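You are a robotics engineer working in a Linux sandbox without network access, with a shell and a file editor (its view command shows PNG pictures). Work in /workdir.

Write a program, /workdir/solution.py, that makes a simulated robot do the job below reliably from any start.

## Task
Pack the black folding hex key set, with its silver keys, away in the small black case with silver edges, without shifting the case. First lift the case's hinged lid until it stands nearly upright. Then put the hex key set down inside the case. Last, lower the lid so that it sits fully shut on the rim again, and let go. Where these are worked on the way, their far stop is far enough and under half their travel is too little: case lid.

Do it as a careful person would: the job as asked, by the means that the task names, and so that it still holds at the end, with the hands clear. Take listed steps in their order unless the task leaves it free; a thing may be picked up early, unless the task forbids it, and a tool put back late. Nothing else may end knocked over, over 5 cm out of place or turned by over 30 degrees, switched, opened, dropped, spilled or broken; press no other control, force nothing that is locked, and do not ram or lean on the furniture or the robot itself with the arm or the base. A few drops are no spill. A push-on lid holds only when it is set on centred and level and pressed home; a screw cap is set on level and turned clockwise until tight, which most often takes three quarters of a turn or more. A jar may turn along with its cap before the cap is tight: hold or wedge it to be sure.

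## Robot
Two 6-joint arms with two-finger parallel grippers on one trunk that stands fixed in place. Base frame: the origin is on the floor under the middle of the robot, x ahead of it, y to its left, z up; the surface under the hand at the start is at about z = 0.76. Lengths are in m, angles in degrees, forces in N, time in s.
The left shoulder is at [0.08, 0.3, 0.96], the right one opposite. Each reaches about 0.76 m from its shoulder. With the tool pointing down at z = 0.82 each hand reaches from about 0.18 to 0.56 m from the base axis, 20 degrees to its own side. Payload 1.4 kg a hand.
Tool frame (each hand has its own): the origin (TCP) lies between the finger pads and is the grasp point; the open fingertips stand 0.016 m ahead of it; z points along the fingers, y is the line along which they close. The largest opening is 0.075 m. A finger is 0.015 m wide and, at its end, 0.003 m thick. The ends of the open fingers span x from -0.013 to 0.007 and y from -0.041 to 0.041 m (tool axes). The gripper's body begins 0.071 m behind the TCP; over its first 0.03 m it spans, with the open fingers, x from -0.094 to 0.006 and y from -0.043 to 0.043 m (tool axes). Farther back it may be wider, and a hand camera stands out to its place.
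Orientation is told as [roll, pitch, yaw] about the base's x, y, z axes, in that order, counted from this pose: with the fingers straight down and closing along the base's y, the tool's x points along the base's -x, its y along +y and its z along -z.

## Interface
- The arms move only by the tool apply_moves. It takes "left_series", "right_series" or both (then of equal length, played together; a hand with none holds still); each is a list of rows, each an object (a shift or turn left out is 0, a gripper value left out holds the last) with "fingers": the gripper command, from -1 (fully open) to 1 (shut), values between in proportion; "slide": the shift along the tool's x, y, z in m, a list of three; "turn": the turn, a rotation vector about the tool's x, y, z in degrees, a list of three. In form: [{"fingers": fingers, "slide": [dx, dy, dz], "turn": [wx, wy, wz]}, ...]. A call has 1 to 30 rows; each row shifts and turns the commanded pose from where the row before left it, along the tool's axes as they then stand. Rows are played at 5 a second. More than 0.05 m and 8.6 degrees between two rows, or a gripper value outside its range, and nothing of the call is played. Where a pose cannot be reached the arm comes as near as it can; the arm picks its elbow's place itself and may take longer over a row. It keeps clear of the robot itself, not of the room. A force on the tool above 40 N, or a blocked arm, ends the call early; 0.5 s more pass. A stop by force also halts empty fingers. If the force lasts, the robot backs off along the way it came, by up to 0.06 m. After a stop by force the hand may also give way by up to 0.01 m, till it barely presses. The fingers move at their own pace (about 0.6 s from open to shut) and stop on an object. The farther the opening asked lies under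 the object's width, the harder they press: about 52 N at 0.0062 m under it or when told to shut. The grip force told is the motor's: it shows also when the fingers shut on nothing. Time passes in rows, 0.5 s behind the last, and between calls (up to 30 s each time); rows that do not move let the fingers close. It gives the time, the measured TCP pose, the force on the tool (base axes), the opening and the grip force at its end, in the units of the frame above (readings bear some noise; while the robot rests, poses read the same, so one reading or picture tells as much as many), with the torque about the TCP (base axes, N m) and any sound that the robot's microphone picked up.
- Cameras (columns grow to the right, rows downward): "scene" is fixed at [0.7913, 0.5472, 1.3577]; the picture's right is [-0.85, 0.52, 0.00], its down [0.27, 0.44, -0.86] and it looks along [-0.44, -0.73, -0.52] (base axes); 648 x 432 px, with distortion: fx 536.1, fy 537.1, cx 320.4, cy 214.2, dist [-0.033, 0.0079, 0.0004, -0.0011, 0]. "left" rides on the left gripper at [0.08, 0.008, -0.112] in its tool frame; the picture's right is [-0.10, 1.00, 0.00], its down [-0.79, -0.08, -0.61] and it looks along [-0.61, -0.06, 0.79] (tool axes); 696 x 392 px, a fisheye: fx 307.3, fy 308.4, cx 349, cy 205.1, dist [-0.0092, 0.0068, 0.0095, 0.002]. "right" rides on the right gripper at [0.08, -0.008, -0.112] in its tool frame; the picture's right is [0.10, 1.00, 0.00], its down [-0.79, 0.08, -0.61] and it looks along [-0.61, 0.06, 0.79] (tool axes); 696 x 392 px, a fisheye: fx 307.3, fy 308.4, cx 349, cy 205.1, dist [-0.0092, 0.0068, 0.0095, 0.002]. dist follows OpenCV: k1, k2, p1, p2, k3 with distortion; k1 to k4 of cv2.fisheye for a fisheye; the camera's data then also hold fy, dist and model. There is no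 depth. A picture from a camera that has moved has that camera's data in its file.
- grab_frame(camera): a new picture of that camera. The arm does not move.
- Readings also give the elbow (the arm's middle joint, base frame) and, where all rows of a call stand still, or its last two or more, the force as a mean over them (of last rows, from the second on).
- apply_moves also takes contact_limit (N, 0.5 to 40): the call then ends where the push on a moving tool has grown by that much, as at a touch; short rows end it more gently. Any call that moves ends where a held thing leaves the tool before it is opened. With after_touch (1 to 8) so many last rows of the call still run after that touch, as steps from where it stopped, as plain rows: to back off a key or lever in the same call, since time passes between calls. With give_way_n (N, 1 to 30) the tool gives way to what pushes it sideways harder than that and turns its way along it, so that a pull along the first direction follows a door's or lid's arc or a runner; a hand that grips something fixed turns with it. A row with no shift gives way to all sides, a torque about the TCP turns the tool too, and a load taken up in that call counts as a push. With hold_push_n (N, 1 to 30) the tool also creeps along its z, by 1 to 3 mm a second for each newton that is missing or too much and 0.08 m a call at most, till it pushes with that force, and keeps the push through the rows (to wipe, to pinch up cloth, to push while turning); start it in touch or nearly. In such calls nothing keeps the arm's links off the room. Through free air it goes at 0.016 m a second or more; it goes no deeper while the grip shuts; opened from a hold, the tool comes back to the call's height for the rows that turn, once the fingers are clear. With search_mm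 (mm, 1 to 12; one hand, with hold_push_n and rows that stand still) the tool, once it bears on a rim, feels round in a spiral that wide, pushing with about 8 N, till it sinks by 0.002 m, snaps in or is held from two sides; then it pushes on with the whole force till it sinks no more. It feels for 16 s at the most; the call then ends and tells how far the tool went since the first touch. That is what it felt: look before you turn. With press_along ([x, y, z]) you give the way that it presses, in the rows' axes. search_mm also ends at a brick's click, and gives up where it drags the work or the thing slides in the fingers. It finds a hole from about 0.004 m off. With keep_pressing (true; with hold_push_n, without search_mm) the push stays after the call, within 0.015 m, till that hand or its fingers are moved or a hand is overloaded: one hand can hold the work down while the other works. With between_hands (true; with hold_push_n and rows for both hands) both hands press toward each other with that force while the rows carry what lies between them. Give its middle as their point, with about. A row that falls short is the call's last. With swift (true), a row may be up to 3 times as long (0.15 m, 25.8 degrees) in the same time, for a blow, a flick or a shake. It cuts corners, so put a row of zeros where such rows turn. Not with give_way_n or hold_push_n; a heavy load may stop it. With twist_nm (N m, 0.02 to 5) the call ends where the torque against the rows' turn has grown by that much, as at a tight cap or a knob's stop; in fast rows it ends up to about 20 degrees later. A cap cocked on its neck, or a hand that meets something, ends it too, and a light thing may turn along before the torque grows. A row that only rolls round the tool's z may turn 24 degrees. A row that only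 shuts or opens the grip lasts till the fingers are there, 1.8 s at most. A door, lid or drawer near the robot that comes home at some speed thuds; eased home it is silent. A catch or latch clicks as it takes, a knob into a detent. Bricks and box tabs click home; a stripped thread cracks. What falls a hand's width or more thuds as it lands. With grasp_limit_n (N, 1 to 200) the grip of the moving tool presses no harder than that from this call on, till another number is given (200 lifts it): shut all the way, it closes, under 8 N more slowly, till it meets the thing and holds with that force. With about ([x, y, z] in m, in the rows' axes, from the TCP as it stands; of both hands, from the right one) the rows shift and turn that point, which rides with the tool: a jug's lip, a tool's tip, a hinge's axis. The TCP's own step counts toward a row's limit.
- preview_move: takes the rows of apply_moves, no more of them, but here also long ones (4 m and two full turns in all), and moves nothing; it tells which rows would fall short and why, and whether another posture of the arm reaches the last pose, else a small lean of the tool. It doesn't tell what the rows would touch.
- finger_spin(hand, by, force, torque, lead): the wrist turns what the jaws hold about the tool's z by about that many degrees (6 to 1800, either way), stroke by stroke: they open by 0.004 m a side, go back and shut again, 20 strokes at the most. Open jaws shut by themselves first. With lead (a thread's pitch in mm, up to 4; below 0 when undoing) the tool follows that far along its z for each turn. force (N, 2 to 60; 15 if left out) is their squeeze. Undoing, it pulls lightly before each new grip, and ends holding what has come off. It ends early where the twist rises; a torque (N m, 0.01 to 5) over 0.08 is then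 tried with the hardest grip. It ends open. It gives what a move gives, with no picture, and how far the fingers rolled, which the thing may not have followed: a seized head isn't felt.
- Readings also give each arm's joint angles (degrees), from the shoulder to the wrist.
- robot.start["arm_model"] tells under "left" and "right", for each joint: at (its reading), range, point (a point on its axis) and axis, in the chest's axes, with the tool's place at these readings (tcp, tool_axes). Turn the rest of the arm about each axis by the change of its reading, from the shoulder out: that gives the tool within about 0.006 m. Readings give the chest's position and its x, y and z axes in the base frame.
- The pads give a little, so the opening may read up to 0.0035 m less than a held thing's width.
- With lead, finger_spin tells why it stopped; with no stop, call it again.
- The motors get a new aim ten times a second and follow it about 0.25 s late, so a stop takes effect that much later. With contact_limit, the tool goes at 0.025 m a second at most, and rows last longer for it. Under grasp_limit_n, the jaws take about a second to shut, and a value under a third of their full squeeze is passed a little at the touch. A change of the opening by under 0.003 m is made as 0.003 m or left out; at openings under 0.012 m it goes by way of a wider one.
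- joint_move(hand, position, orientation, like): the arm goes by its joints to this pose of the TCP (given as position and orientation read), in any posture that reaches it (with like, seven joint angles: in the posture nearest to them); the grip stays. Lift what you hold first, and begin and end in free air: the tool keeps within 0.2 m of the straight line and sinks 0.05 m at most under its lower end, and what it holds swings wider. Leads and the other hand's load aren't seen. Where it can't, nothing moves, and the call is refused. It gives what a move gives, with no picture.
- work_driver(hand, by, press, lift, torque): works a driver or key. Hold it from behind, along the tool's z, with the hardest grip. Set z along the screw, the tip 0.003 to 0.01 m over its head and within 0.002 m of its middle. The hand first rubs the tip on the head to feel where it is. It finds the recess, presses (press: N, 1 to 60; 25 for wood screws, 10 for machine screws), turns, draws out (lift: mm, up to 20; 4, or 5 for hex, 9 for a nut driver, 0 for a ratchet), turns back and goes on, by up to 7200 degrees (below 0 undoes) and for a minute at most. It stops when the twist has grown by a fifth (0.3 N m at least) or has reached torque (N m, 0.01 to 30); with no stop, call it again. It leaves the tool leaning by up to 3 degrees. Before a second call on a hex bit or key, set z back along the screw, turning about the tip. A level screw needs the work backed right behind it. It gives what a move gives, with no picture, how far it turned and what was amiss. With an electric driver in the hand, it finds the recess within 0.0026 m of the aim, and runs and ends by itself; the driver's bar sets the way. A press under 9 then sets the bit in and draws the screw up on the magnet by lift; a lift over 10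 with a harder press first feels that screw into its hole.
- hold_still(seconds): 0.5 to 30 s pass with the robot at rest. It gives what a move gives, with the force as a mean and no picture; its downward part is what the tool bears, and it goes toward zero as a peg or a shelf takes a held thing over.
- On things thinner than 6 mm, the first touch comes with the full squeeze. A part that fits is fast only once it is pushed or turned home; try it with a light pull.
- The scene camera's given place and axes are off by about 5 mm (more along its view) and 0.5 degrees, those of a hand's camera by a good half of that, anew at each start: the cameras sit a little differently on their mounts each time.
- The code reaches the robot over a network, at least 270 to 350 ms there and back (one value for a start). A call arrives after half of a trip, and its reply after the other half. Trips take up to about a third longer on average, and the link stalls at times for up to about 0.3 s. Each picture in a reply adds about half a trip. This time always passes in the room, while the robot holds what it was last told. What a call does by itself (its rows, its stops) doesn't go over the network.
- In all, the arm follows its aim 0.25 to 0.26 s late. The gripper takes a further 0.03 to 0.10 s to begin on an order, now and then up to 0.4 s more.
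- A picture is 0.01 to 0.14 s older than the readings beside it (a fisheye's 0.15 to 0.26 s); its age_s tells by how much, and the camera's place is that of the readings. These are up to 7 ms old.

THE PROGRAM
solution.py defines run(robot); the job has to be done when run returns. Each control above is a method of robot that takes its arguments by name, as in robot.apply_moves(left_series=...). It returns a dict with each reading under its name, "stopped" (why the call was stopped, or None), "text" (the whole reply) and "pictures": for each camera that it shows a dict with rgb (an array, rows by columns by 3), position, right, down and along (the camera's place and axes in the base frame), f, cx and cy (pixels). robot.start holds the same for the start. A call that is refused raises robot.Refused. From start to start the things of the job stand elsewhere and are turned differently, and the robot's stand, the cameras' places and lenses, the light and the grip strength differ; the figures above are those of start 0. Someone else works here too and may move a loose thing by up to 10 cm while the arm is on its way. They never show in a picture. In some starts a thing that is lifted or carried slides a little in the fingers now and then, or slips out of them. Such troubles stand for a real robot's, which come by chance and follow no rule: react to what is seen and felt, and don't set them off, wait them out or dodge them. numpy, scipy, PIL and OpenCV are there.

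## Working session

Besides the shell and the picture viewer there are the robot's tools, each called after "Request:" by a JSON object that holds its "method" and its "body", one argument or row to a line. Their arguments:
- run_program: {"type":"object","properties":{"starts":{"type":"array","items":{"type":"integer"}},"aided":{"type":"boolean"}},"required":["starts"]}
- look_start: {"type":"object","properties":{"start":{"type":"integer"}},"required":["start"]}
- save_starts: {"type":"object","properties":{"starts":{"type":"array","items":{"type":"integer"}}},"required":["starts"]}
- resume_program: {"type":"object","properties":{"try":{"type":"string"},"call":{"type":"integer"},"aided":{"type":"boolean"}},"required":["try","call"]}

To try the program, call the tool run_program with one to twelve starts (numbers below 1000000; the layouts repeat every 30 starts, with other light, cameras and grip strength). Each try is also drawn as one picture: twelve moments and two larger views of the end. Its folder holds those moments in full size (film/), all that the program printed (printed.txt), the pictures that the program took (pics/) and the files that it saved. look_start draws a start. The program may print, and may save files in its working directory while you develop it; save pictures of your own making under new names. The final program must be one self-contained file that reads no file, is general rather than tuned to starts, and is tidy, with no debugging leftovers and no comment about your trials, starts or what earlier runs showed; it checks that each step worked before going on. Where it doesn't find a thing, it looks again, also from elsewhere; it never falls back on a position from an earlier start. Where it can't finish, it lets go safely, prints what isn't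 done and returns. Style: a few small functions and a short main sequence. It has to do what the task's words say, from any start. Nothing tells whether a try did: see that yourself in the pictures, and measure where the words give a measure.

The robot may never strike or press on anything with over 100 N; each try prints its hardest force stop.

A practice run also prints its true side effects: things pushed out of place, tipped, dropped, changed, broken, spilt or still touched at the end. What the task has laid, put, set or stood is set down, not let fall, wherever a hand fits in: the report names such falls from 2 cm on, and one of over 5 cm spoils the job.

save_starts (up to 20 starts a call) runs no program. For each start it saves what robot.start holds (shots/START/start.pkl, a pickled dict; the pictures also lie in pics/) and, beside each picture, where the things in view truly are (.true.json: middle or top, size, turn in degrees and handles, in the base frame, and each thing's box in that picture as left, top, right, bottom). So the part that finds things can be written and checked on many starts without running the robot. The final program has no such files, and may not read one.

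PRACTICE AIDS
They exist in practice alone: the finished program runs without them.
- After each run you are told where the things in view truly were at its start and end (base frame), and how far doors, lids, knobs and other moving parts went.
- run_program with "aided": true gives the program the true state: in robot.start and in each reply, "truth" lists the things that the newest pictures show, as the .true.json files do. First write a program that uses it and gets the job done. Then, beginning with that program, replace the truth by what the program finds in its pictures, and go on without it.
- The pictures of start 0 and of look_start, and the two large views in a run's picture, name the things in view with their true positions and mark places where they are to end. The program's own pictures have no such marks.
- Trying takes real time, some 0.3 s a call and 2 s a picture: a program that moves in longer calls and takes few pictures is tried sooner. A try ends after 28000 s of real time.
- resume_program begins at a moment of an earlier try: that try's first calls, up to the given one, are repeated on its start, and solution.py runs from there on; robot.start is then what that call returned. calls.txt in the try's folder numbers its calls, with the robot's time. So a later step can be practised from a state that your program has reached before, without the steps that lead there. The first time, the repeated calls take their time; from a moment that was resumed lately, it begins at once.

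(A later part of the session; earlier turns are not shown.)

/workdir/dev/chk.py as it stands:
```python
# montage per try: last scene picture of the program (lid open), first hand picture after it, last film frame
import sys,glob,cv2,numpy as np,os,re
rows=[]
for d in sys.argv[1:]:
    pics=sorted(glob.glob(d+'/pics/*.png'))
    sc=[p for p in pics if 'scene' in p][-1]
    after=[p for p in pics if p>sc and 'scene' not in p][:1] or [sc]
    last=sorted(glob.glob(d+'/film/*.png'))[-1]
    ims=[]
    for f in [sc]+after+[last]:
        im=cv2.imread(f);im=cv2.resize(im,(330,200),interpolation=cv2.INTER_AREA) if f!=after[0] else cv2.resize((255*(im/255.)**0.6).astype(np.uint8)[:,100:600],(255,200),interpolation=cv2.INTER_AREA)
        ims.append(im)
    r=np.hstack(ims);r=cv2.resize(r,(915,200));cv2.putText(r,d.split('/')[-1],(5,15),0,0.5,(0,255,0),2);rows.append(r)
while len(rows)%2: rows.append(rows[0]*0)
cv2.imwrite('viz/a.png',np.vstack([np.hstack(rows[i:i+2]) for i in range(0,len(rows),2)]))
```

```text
truly, at the end (base frame, m): case lid middle [0.676, 0.116, 0.861], turned to -0.0 degrees (shut 0.0, open 88.0); instrument case middle [0.676, 0.116, 0.805], turned 58.0 degrees; mode switch middle [0.42, -0.315, 0.823], slid to 0.0 (shut 0.0, open 0.016); cycle key middle [0.447, -0.286, 0.82], slid to -0.0 (shut 0.0, open 0.003); driver power switch middle [0.45, -0.345, 0.823], slid to 0.0 (shut 0.0, open 0.016); close key middle [0.47, -0.262, 0.82], slid to -0.0 (shut 0.0, open 0.003); open key middle [0.494, -0.239, 0.82], slid to -0.0 (shut 0.0, open 0.003); steel base plate middle [0.319, -0.421, 0.766], turned -135.0 degrees; claw driver middle [0.467, -0.297, 0.788], turned -135.0 degrees; printed wedge middle [0.276, -0.134, 0.764], turned -135.0 degrees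; plain carton middle [0.378, -0.658, 1.02], turned -107.0 degrees; supply carton middle [0.388, -0.654, 0.894], turned -107.0 degrees; flat mailer middle [0.403, -0.576, 0.781], turned -107.0 degrees; wooden test cylinder middle [0.619, -0.343, 0.815], turned -135.0 degrees; driver mains cord middle [0.667, -0.416, 0.917]
truly, parts that move: case lid turns from 0 (shut) to 88 (open) degrees: -0 at the start, -0 to 88 on the way, -0 at the end; mode switch slides from 0 (shut) to 16 (open) mm: 0 at the start, 0 to 0 on the way, 0 at the end; cycle key slides from 0 (shut) to 3 (open) mm: -0 at the start, -0 to -0 on the way, -0 at the end; driver power switch slides from 0 (shut) to 16 (open) mm: 0 at the start, 0 to 0 on the way, 0 at the end; close key slides from 0 (shut) to 3 (open) mm: -0 at the start, -0 to -0 on the way, -0 at the end; open key slides from 0 (shut) to 3 (open) mm: -0 at the start, -0 to -0 on the way, -0 at the end; thinnest hex key turns from 0 (shut) to 180 (open) degrees: 17 at the start, 16.5 to 17 on the way, 16.5 at the end; thin hex key turns from 0 (shut) to 180 (open) degrees: 13 at the start, 12.2 to 13 on the way, 12.2 at the end
opening the lid: stopped in row 6 (left hand): the held thing left the tool; the commanded pose is now the measured one

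start 411: the program ran to its end; ended at 374 s after 178 calls; force stops 0; side effects: none; picture: runs/046_start411/film.png
truly, at the start (base frame, m): case lid middle [0.466, -0.167, 0.861], turned to -0.0 degrees (shut 0.0, open 88.0); folding hex key set middle [0.513, 0.016, 0.77], turned 157.0 degrees; instrument case middle [0.466, -0.168, 0.805], turned -142.0 degrees; mode switch middle [0.491, -0.386, 0.823], slid to 0.0 (shut 0.0, open 0.016); cycle key middle [0.518, -0.356, 0.82], slid to -0.0 (shut 0.0, open 0.003); close key middle [0.541, -0.333, 0.82], slid to -0.0 (shut 0.0, open 0.003); printed wedge middle [0.347, -0.204, 0.764], turned -135.0 degrees; driver power switch middle [0.52, -0.416, 0.823], slid to 0.0 (shut 0.0, open 0.016); open key middle [0.564, -0.31, 0.82], slid to -0.0 (shut 0.0, open 0.003); claw driver middle [0.537, -0.368, 0.788], turned -135.0 degrees; steel base plate middle [0.39, -0.491, 0.766], turned -135.0 degrees; thickest hex key middle [0.513, 0.024, 0.779], turned to 3.8 degrees (shut 0.0, open 180.0); thick hex key middle [0.507, 0.019, 0.781], turned to 9.0 degrees (shut 0.0, open 180.0); wooden test cylinder middle [0.689, -0.414, 0.815], turned -135.0 degrees; thin hex key middle [0.501, 0.016, 0.782], turned to 13.0 degrees (shut 0.0, open 180.0); thinnest hex key middle [0.496, 0.013, 0.782], turned to 17.0 degrees (shut 0.0, open 180.0)
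truly, at the end (base frame, m): case lid middle [0.467, -0.168, 0.861], turned to -0.0 degrees (shut 0.0, open 88.0); folding hex key set middle [0.474, -0.174, 0.775], turned 41.0 degrees; instrument case middle [0.467, -0.168, 0.805], turned -143.0 degrees; printed wedge middle [0.347, -0.204, 0.764], turned -135.0 degrees; mode switch middle [0.491, -0.386, 0.823], slid to 0.0 (shut 0.0, open 0.016); cycle key middle [0.518, -0.356, 0.82], slid to -0.0 (shut 0.0, open 0.003); close key middle [0.541, -0.333, 0.82], slid to -0.0 (shut 0.0, open 0.003); driver power switch middle [0.52, -0.416, 0.823], slid to 0.0 (shut 0.0, open 0.016); thick hex key middle [0.48, -0.17, 0.785], turned to 7.2 degrees (shut 0.0, open 180.0); thickest hex key middle [0.481, -0.177, 0.782], turned to -0.0 degrees (shut 0.0, open 180.0); thin hex key middle [0.479, -0.164, 0.787], turned to 12.3 degrees (shut 0.0, open 180.0); thinnest hex key middle [0.479, -0.158, 0.787], turned to 16.6 degrees (shut 0.0, open 180.0); open key middle [0.564, -0.31, 0.82], slid to -0.0 (shut 0.0, open 0.003); steel base plate middle [0.39, -0.491, 0.766], turned -135.0 degrees; claw driver middle [0.537, -0.368, 0.788], turned -135.0 degrees
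truly, parts that move: case lid turns from 0 (shut) to 88 (open) degrees: -0 at the start, -0 to 88 on the way, -0 at the end; mode switch slides from 0 (shut) to 16 (open) mm: 0 at the start, 0 to 0 on the way, 0 at the end; cycle key slides from 0 (shut) to 3 (open) mm: -0 at the start, -0 to -0 on the way, -0 at the end; close key slides from 0 (shut) to 3 (open) mm: -0 at the start, -0 to -0 on the way, -0 at the end; driver power switch slides from 0 (shut) to 16 (open) mm: 0 at the start, 0 to 0 on the way, 0 at the end; open key slides from 0 (shut) to 3 (open) mm: -0 at the start, -0 to -0 on the way, -0 at the end; thickest hex key turns from 0 (shut) to 180 (open) degrees: 3.8 at the start, 0 to 3.8 on the way, -0 at the end; thick hex key turns from 0 (shut) to 180 (open) degrees: 9 at the start, 7.2 to 9 on the way, 7.2 at the end
```

```bash
cd /workdir; python3 dev/chk.py runs/046_start4{00,01,02,03,04,05,06,07,08,09,10,11}; ls runs/046_start407 runs/046_start407/pics | head -80
```

```text
runs/046_start407:
calls.txt
film
film.png
pics
printed.txt
solution.py

runs/046_start407/pics:
000_left.json
000_left.png
000_right.json
000_right.png
000_scene.json
000_scene.png
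003_scene.json
003_scene.png
004_scene.json
004_scene.png
005_scene.json
005_scene.png
009_left.json
009_left.png
012_scene.json
012_scene.png
013_scene.json
013_scene.png
017_left.json
017_left.png
020_scene.json
020_scene.png
025_left.json
025_left.png
029_scene.json
029_scene.png
030_scene.json
030_scene.png
034_left.json
034_left.png
037_scene.json
037_scene.png
042_left.json
042_left.png
046_left.json
046_left.png
068_scene.json
068_scene.png
072_left.json
072_left.png
075_scene.json
075_scene.png
079_left.json
079_left.png
081_scene.json
081_scene.png
088_left.json
088_left.png
092_left.json
092_left.png
106_scene.json
106_scene.png
109_left.json
109_left.png
112_scene.json
112_scene.png
115_scene.json
115_scene.png
118_left.json
118_left.png
121_scene.json
121_scene.png
124_left.json
124_left.png
129_left.json
129_left.png
133_left.json
133_left.png
142_left.json
142_left.png
143_scene.json
```

View /workdir/viz/a.png

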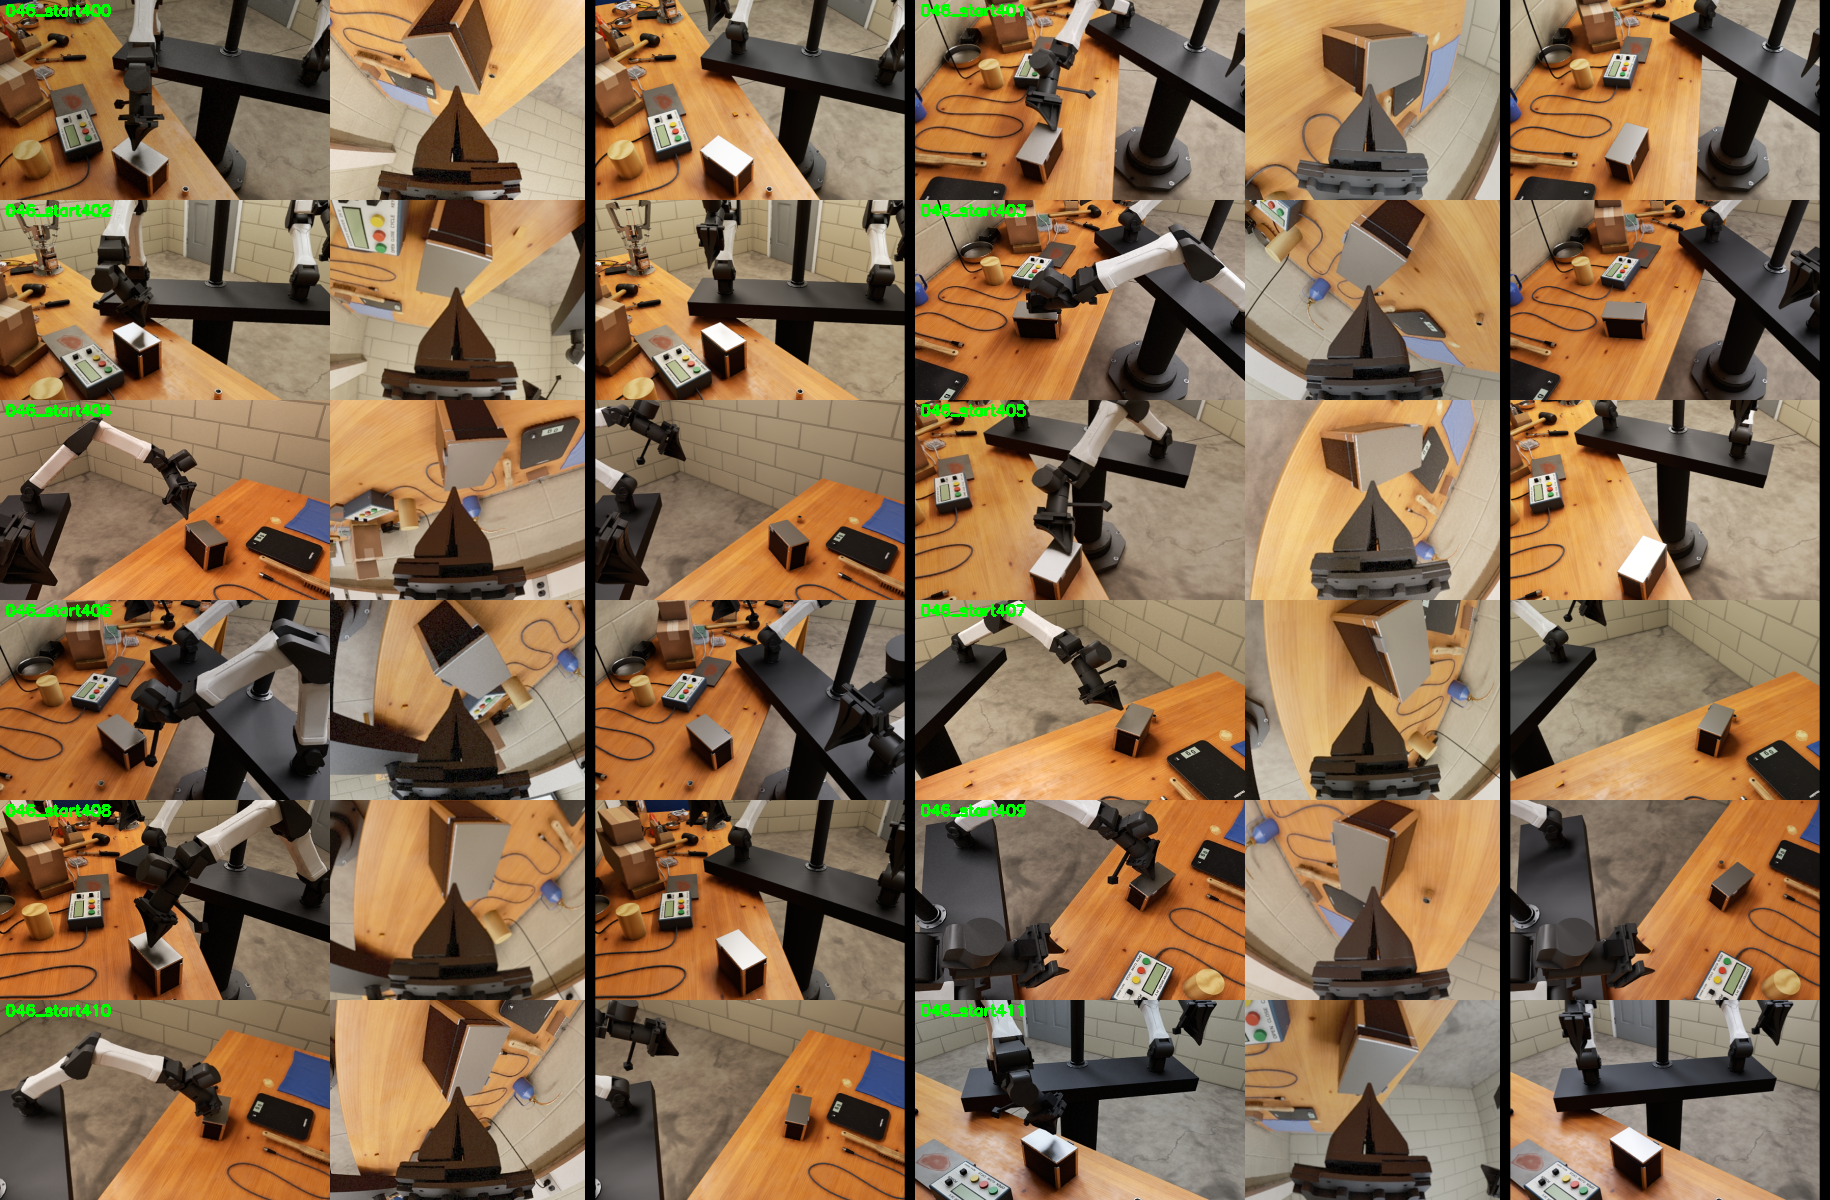

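```bash
cd /workdir; head -20 runs/046_start409/calls.txt | cut -c1-200; grep -n "fingers" runs/046_start409/calls.txt | cut -c1-200 | head -30; ls runs/046_start409/pics/*.png | xargs -n1 basename | tr '\n' ' '
```

```text
1 1.8 s joint_move
2 3.7 s joint_move
3 4.0 s grab_frame
4 8.9 s grab_frame
5 12.7 s grab_frame
6 19.3 s joint_move
7 21.1 s hold_still
8 21.4 s grab_frame
9 24.4 s joint_move
10 24.7 s grab_frame
11 28.0 s grab_frame
12 34.6 s joint_move
13 36.4 s hold_still
14 36.8 s grab_frame
15 40.4 s apply_moves
16 40.7 s grab_frame
17 47.5 s joint_move
18 48.8 s joint_move
19 49.9 s joint_move
20 52.2 s apply_moves
000_left.png 000_right.png 000_scene.png 003_scene.png 004_scene.png 005_scene.png 009_right.png 012_scene.png 013_scene.png 017_left.png 020_scene.png 028_left.png 032_left.png 061_scene.png 065_right.png 068_scene.png 073_right.png 076_right.png 087_scene.png 091_right.png 094_scene.png 098_right.png 101_scene.png 104_right.png 109_right.png 112_right.png 120_right.png 121_scene.png 125_right.png 128_right.png 129_scene.png 134_right.png 137_right.png 141_right.png 143_right.png 147_right.png 149_right.png 159_scene.png 161_scene.png 164_left.png 166_scene.png 171_left.png 175_left.png 201_scene.png 204_left.png 
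```

```bash
cd /workdir; cat > dev/chk.py <<'E'
# montage per try: last hand picture with the set held, the scene after the release, next hand picture, last film frame
import sys,glob,cv2,numpy as np,os,re
rows=[]
for d in sys.argv[1:]:
    pics=sorted(glob.glob(d+'/pics/*.png'))
    isS=['scene' in p for p in pics]
    k=max(i for i in range(1,len(pics)-1) if isS[i] and isS[i+1] and not isS[i-1])
    after=[p for p in pics[k:] if 'scene' not in p][0]
    last=sorted(glob.glob(d+'/film/*.png'))[-1]
    ims=[]
    for f in [pics[k-1],pics[k],after,last]:
        im=cv2.imread(f)
        ims.append(cv2.resize(im,(270,180),interpolation=cv2.INTER_AREA) if f in(pics[k],last) else cv2.resize((255*(im/255.)**0.6).astype(np.uint8)[:,130:570],(200,180),interpolation=cv2.INTER_AREA))
    r=np.hstack(ims);cv2.putText(r,d.split('/')[-1],(5,15),0,0.5,(0,255,0),2);rows.append(r)
while len(rows)%2: rows.append(rows[0]*0)
cv2.imwrite('viz/a.png',np.vstack([np.hstack(rows[i:i+2]) for i in range(0,len(rows),2)]))
E
python3 dev/chk.py runs/046_start4{00,01,02,03,04,05,06,07,08,09,10,11}
python3 - <<'E'
import cv2,numpy as np
a=[cv2.imread(f'/workdir/runs/046_start409/pics/{n}_scene.png') for n in('000','003','012','013')]
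b=[cv2.imread(f'/workdir/runs/046_start407/pics/{n}_scene.png') for n in('000','020','029','030')]
cv2.imwrite('/workdir/viz/b.png',cv2.resize(np.vstack([np.hstack(a),np.hstack(b)]),None,fx=.65,fy=.65,interpolation=cv2.INTER_AREA))
E
```

```text
(no output)
```

View /workdir/viz/a.png

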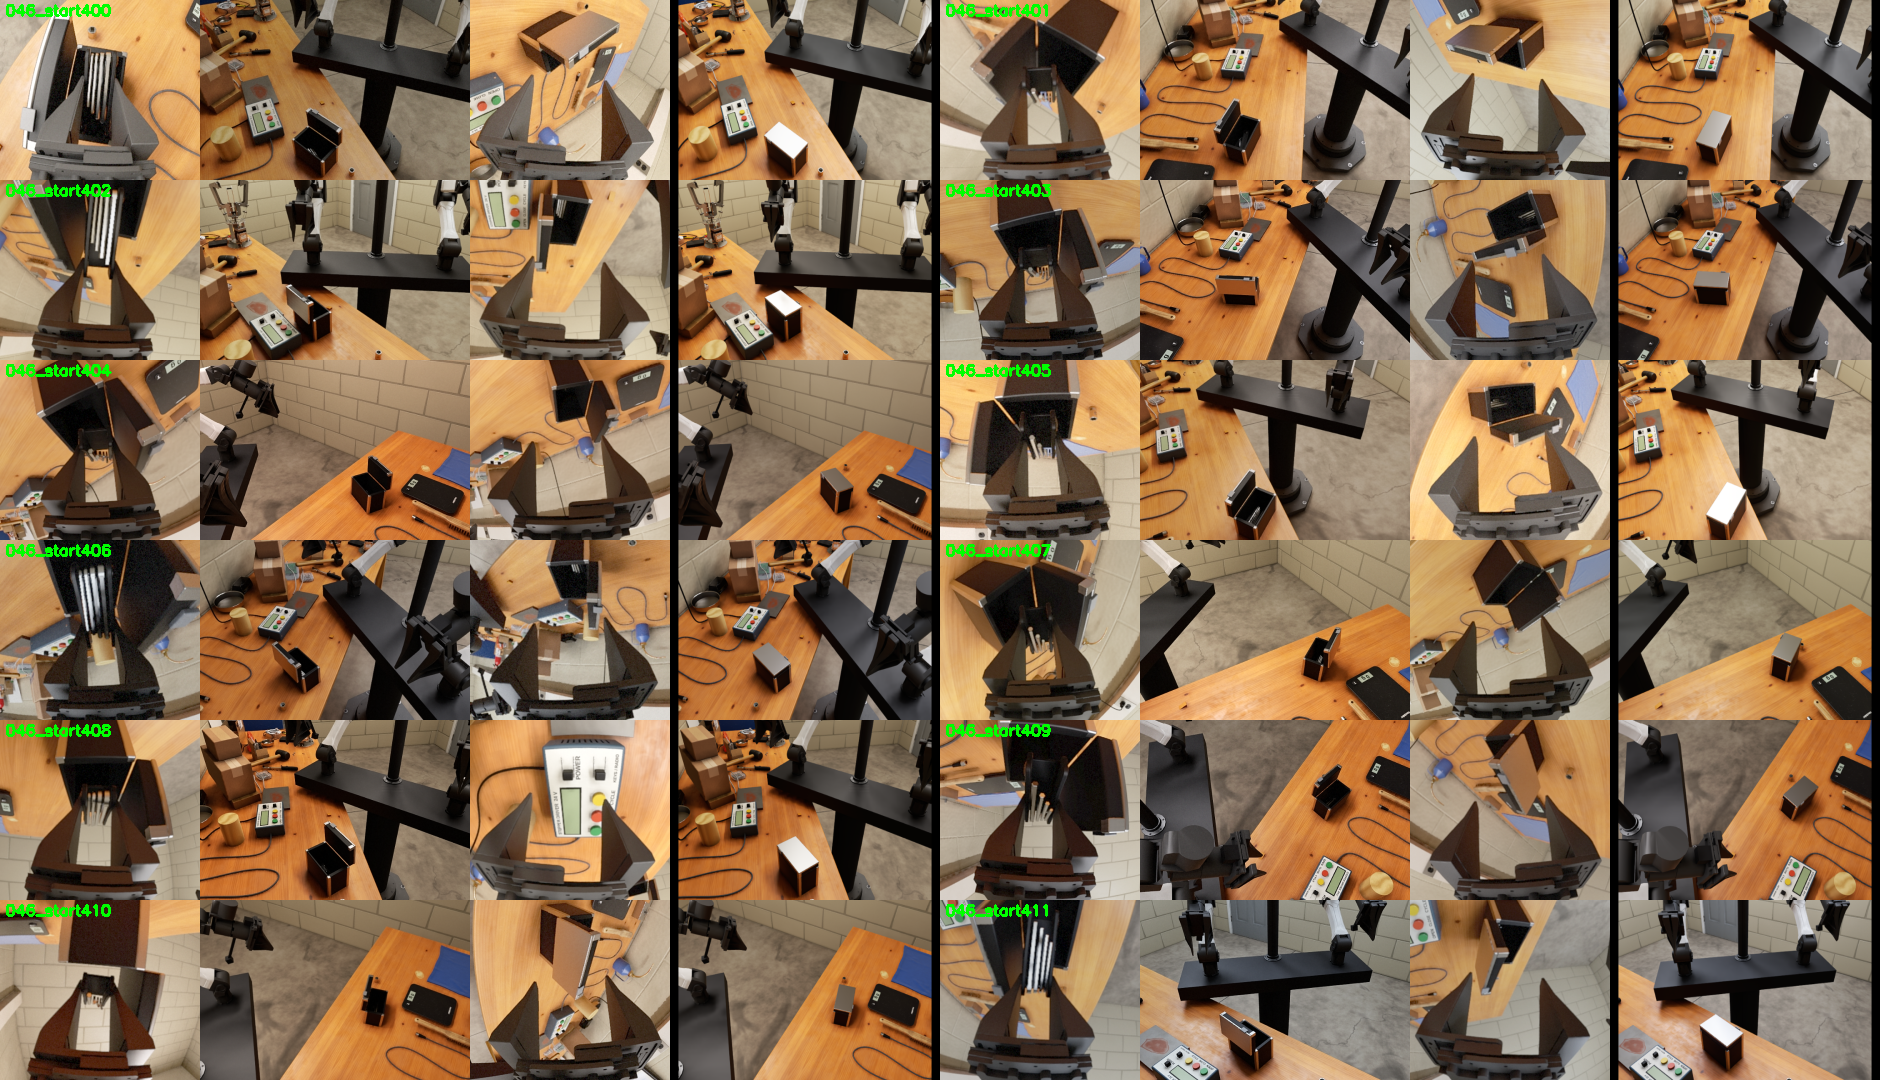

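View /workdir/viz/b.png

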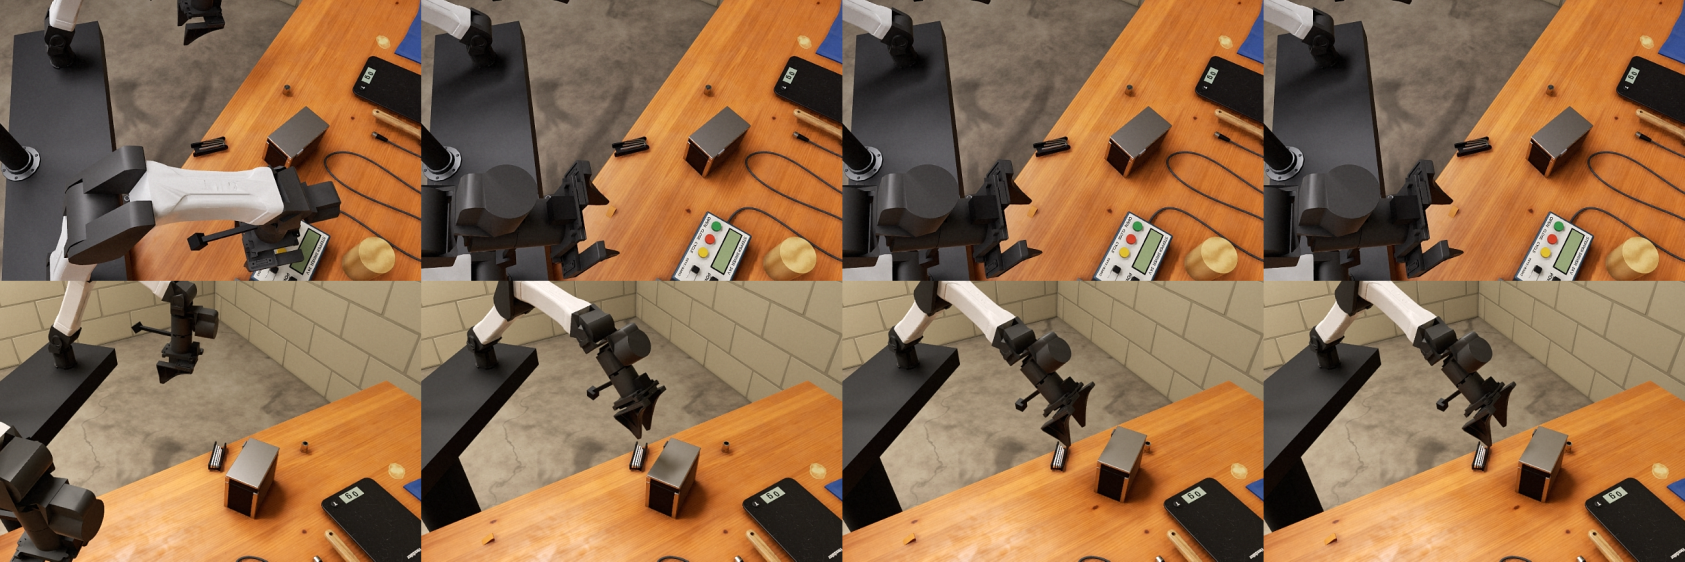

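```bash
cd /workdir; python3 - <<'E'
import cv2,numpy as np,glob
fs=sorted(glob.glob('/workdir/runs/046_start409/pics/*.png'))
fs=[f for f in fs if 12<int(f.split('/')[-1][:3])<100]
ims=[]
for f in fs:
    im=cv2.resize(cv2.imread(f),(400,260),interpolation=cv2.INTER_AREA);cv2.putText(im,f.split('/')[-1],(5,15),0,0.5,(0,255,0),2);ims.append(im)
while len(ims)%4: ims.append(ims[0]*0)
cv2.imwrite('/workdir/viz/b.png',np.vstack([np.hstack(ims[i:i+4]) for i in range(0,len(ims),4)]))
E
cat runs/046_start409/printed.txt
```

```text
opening the lid: stopped in row 9 (left hand): the held thing left the tool; the commanded pose is now the measured one
```

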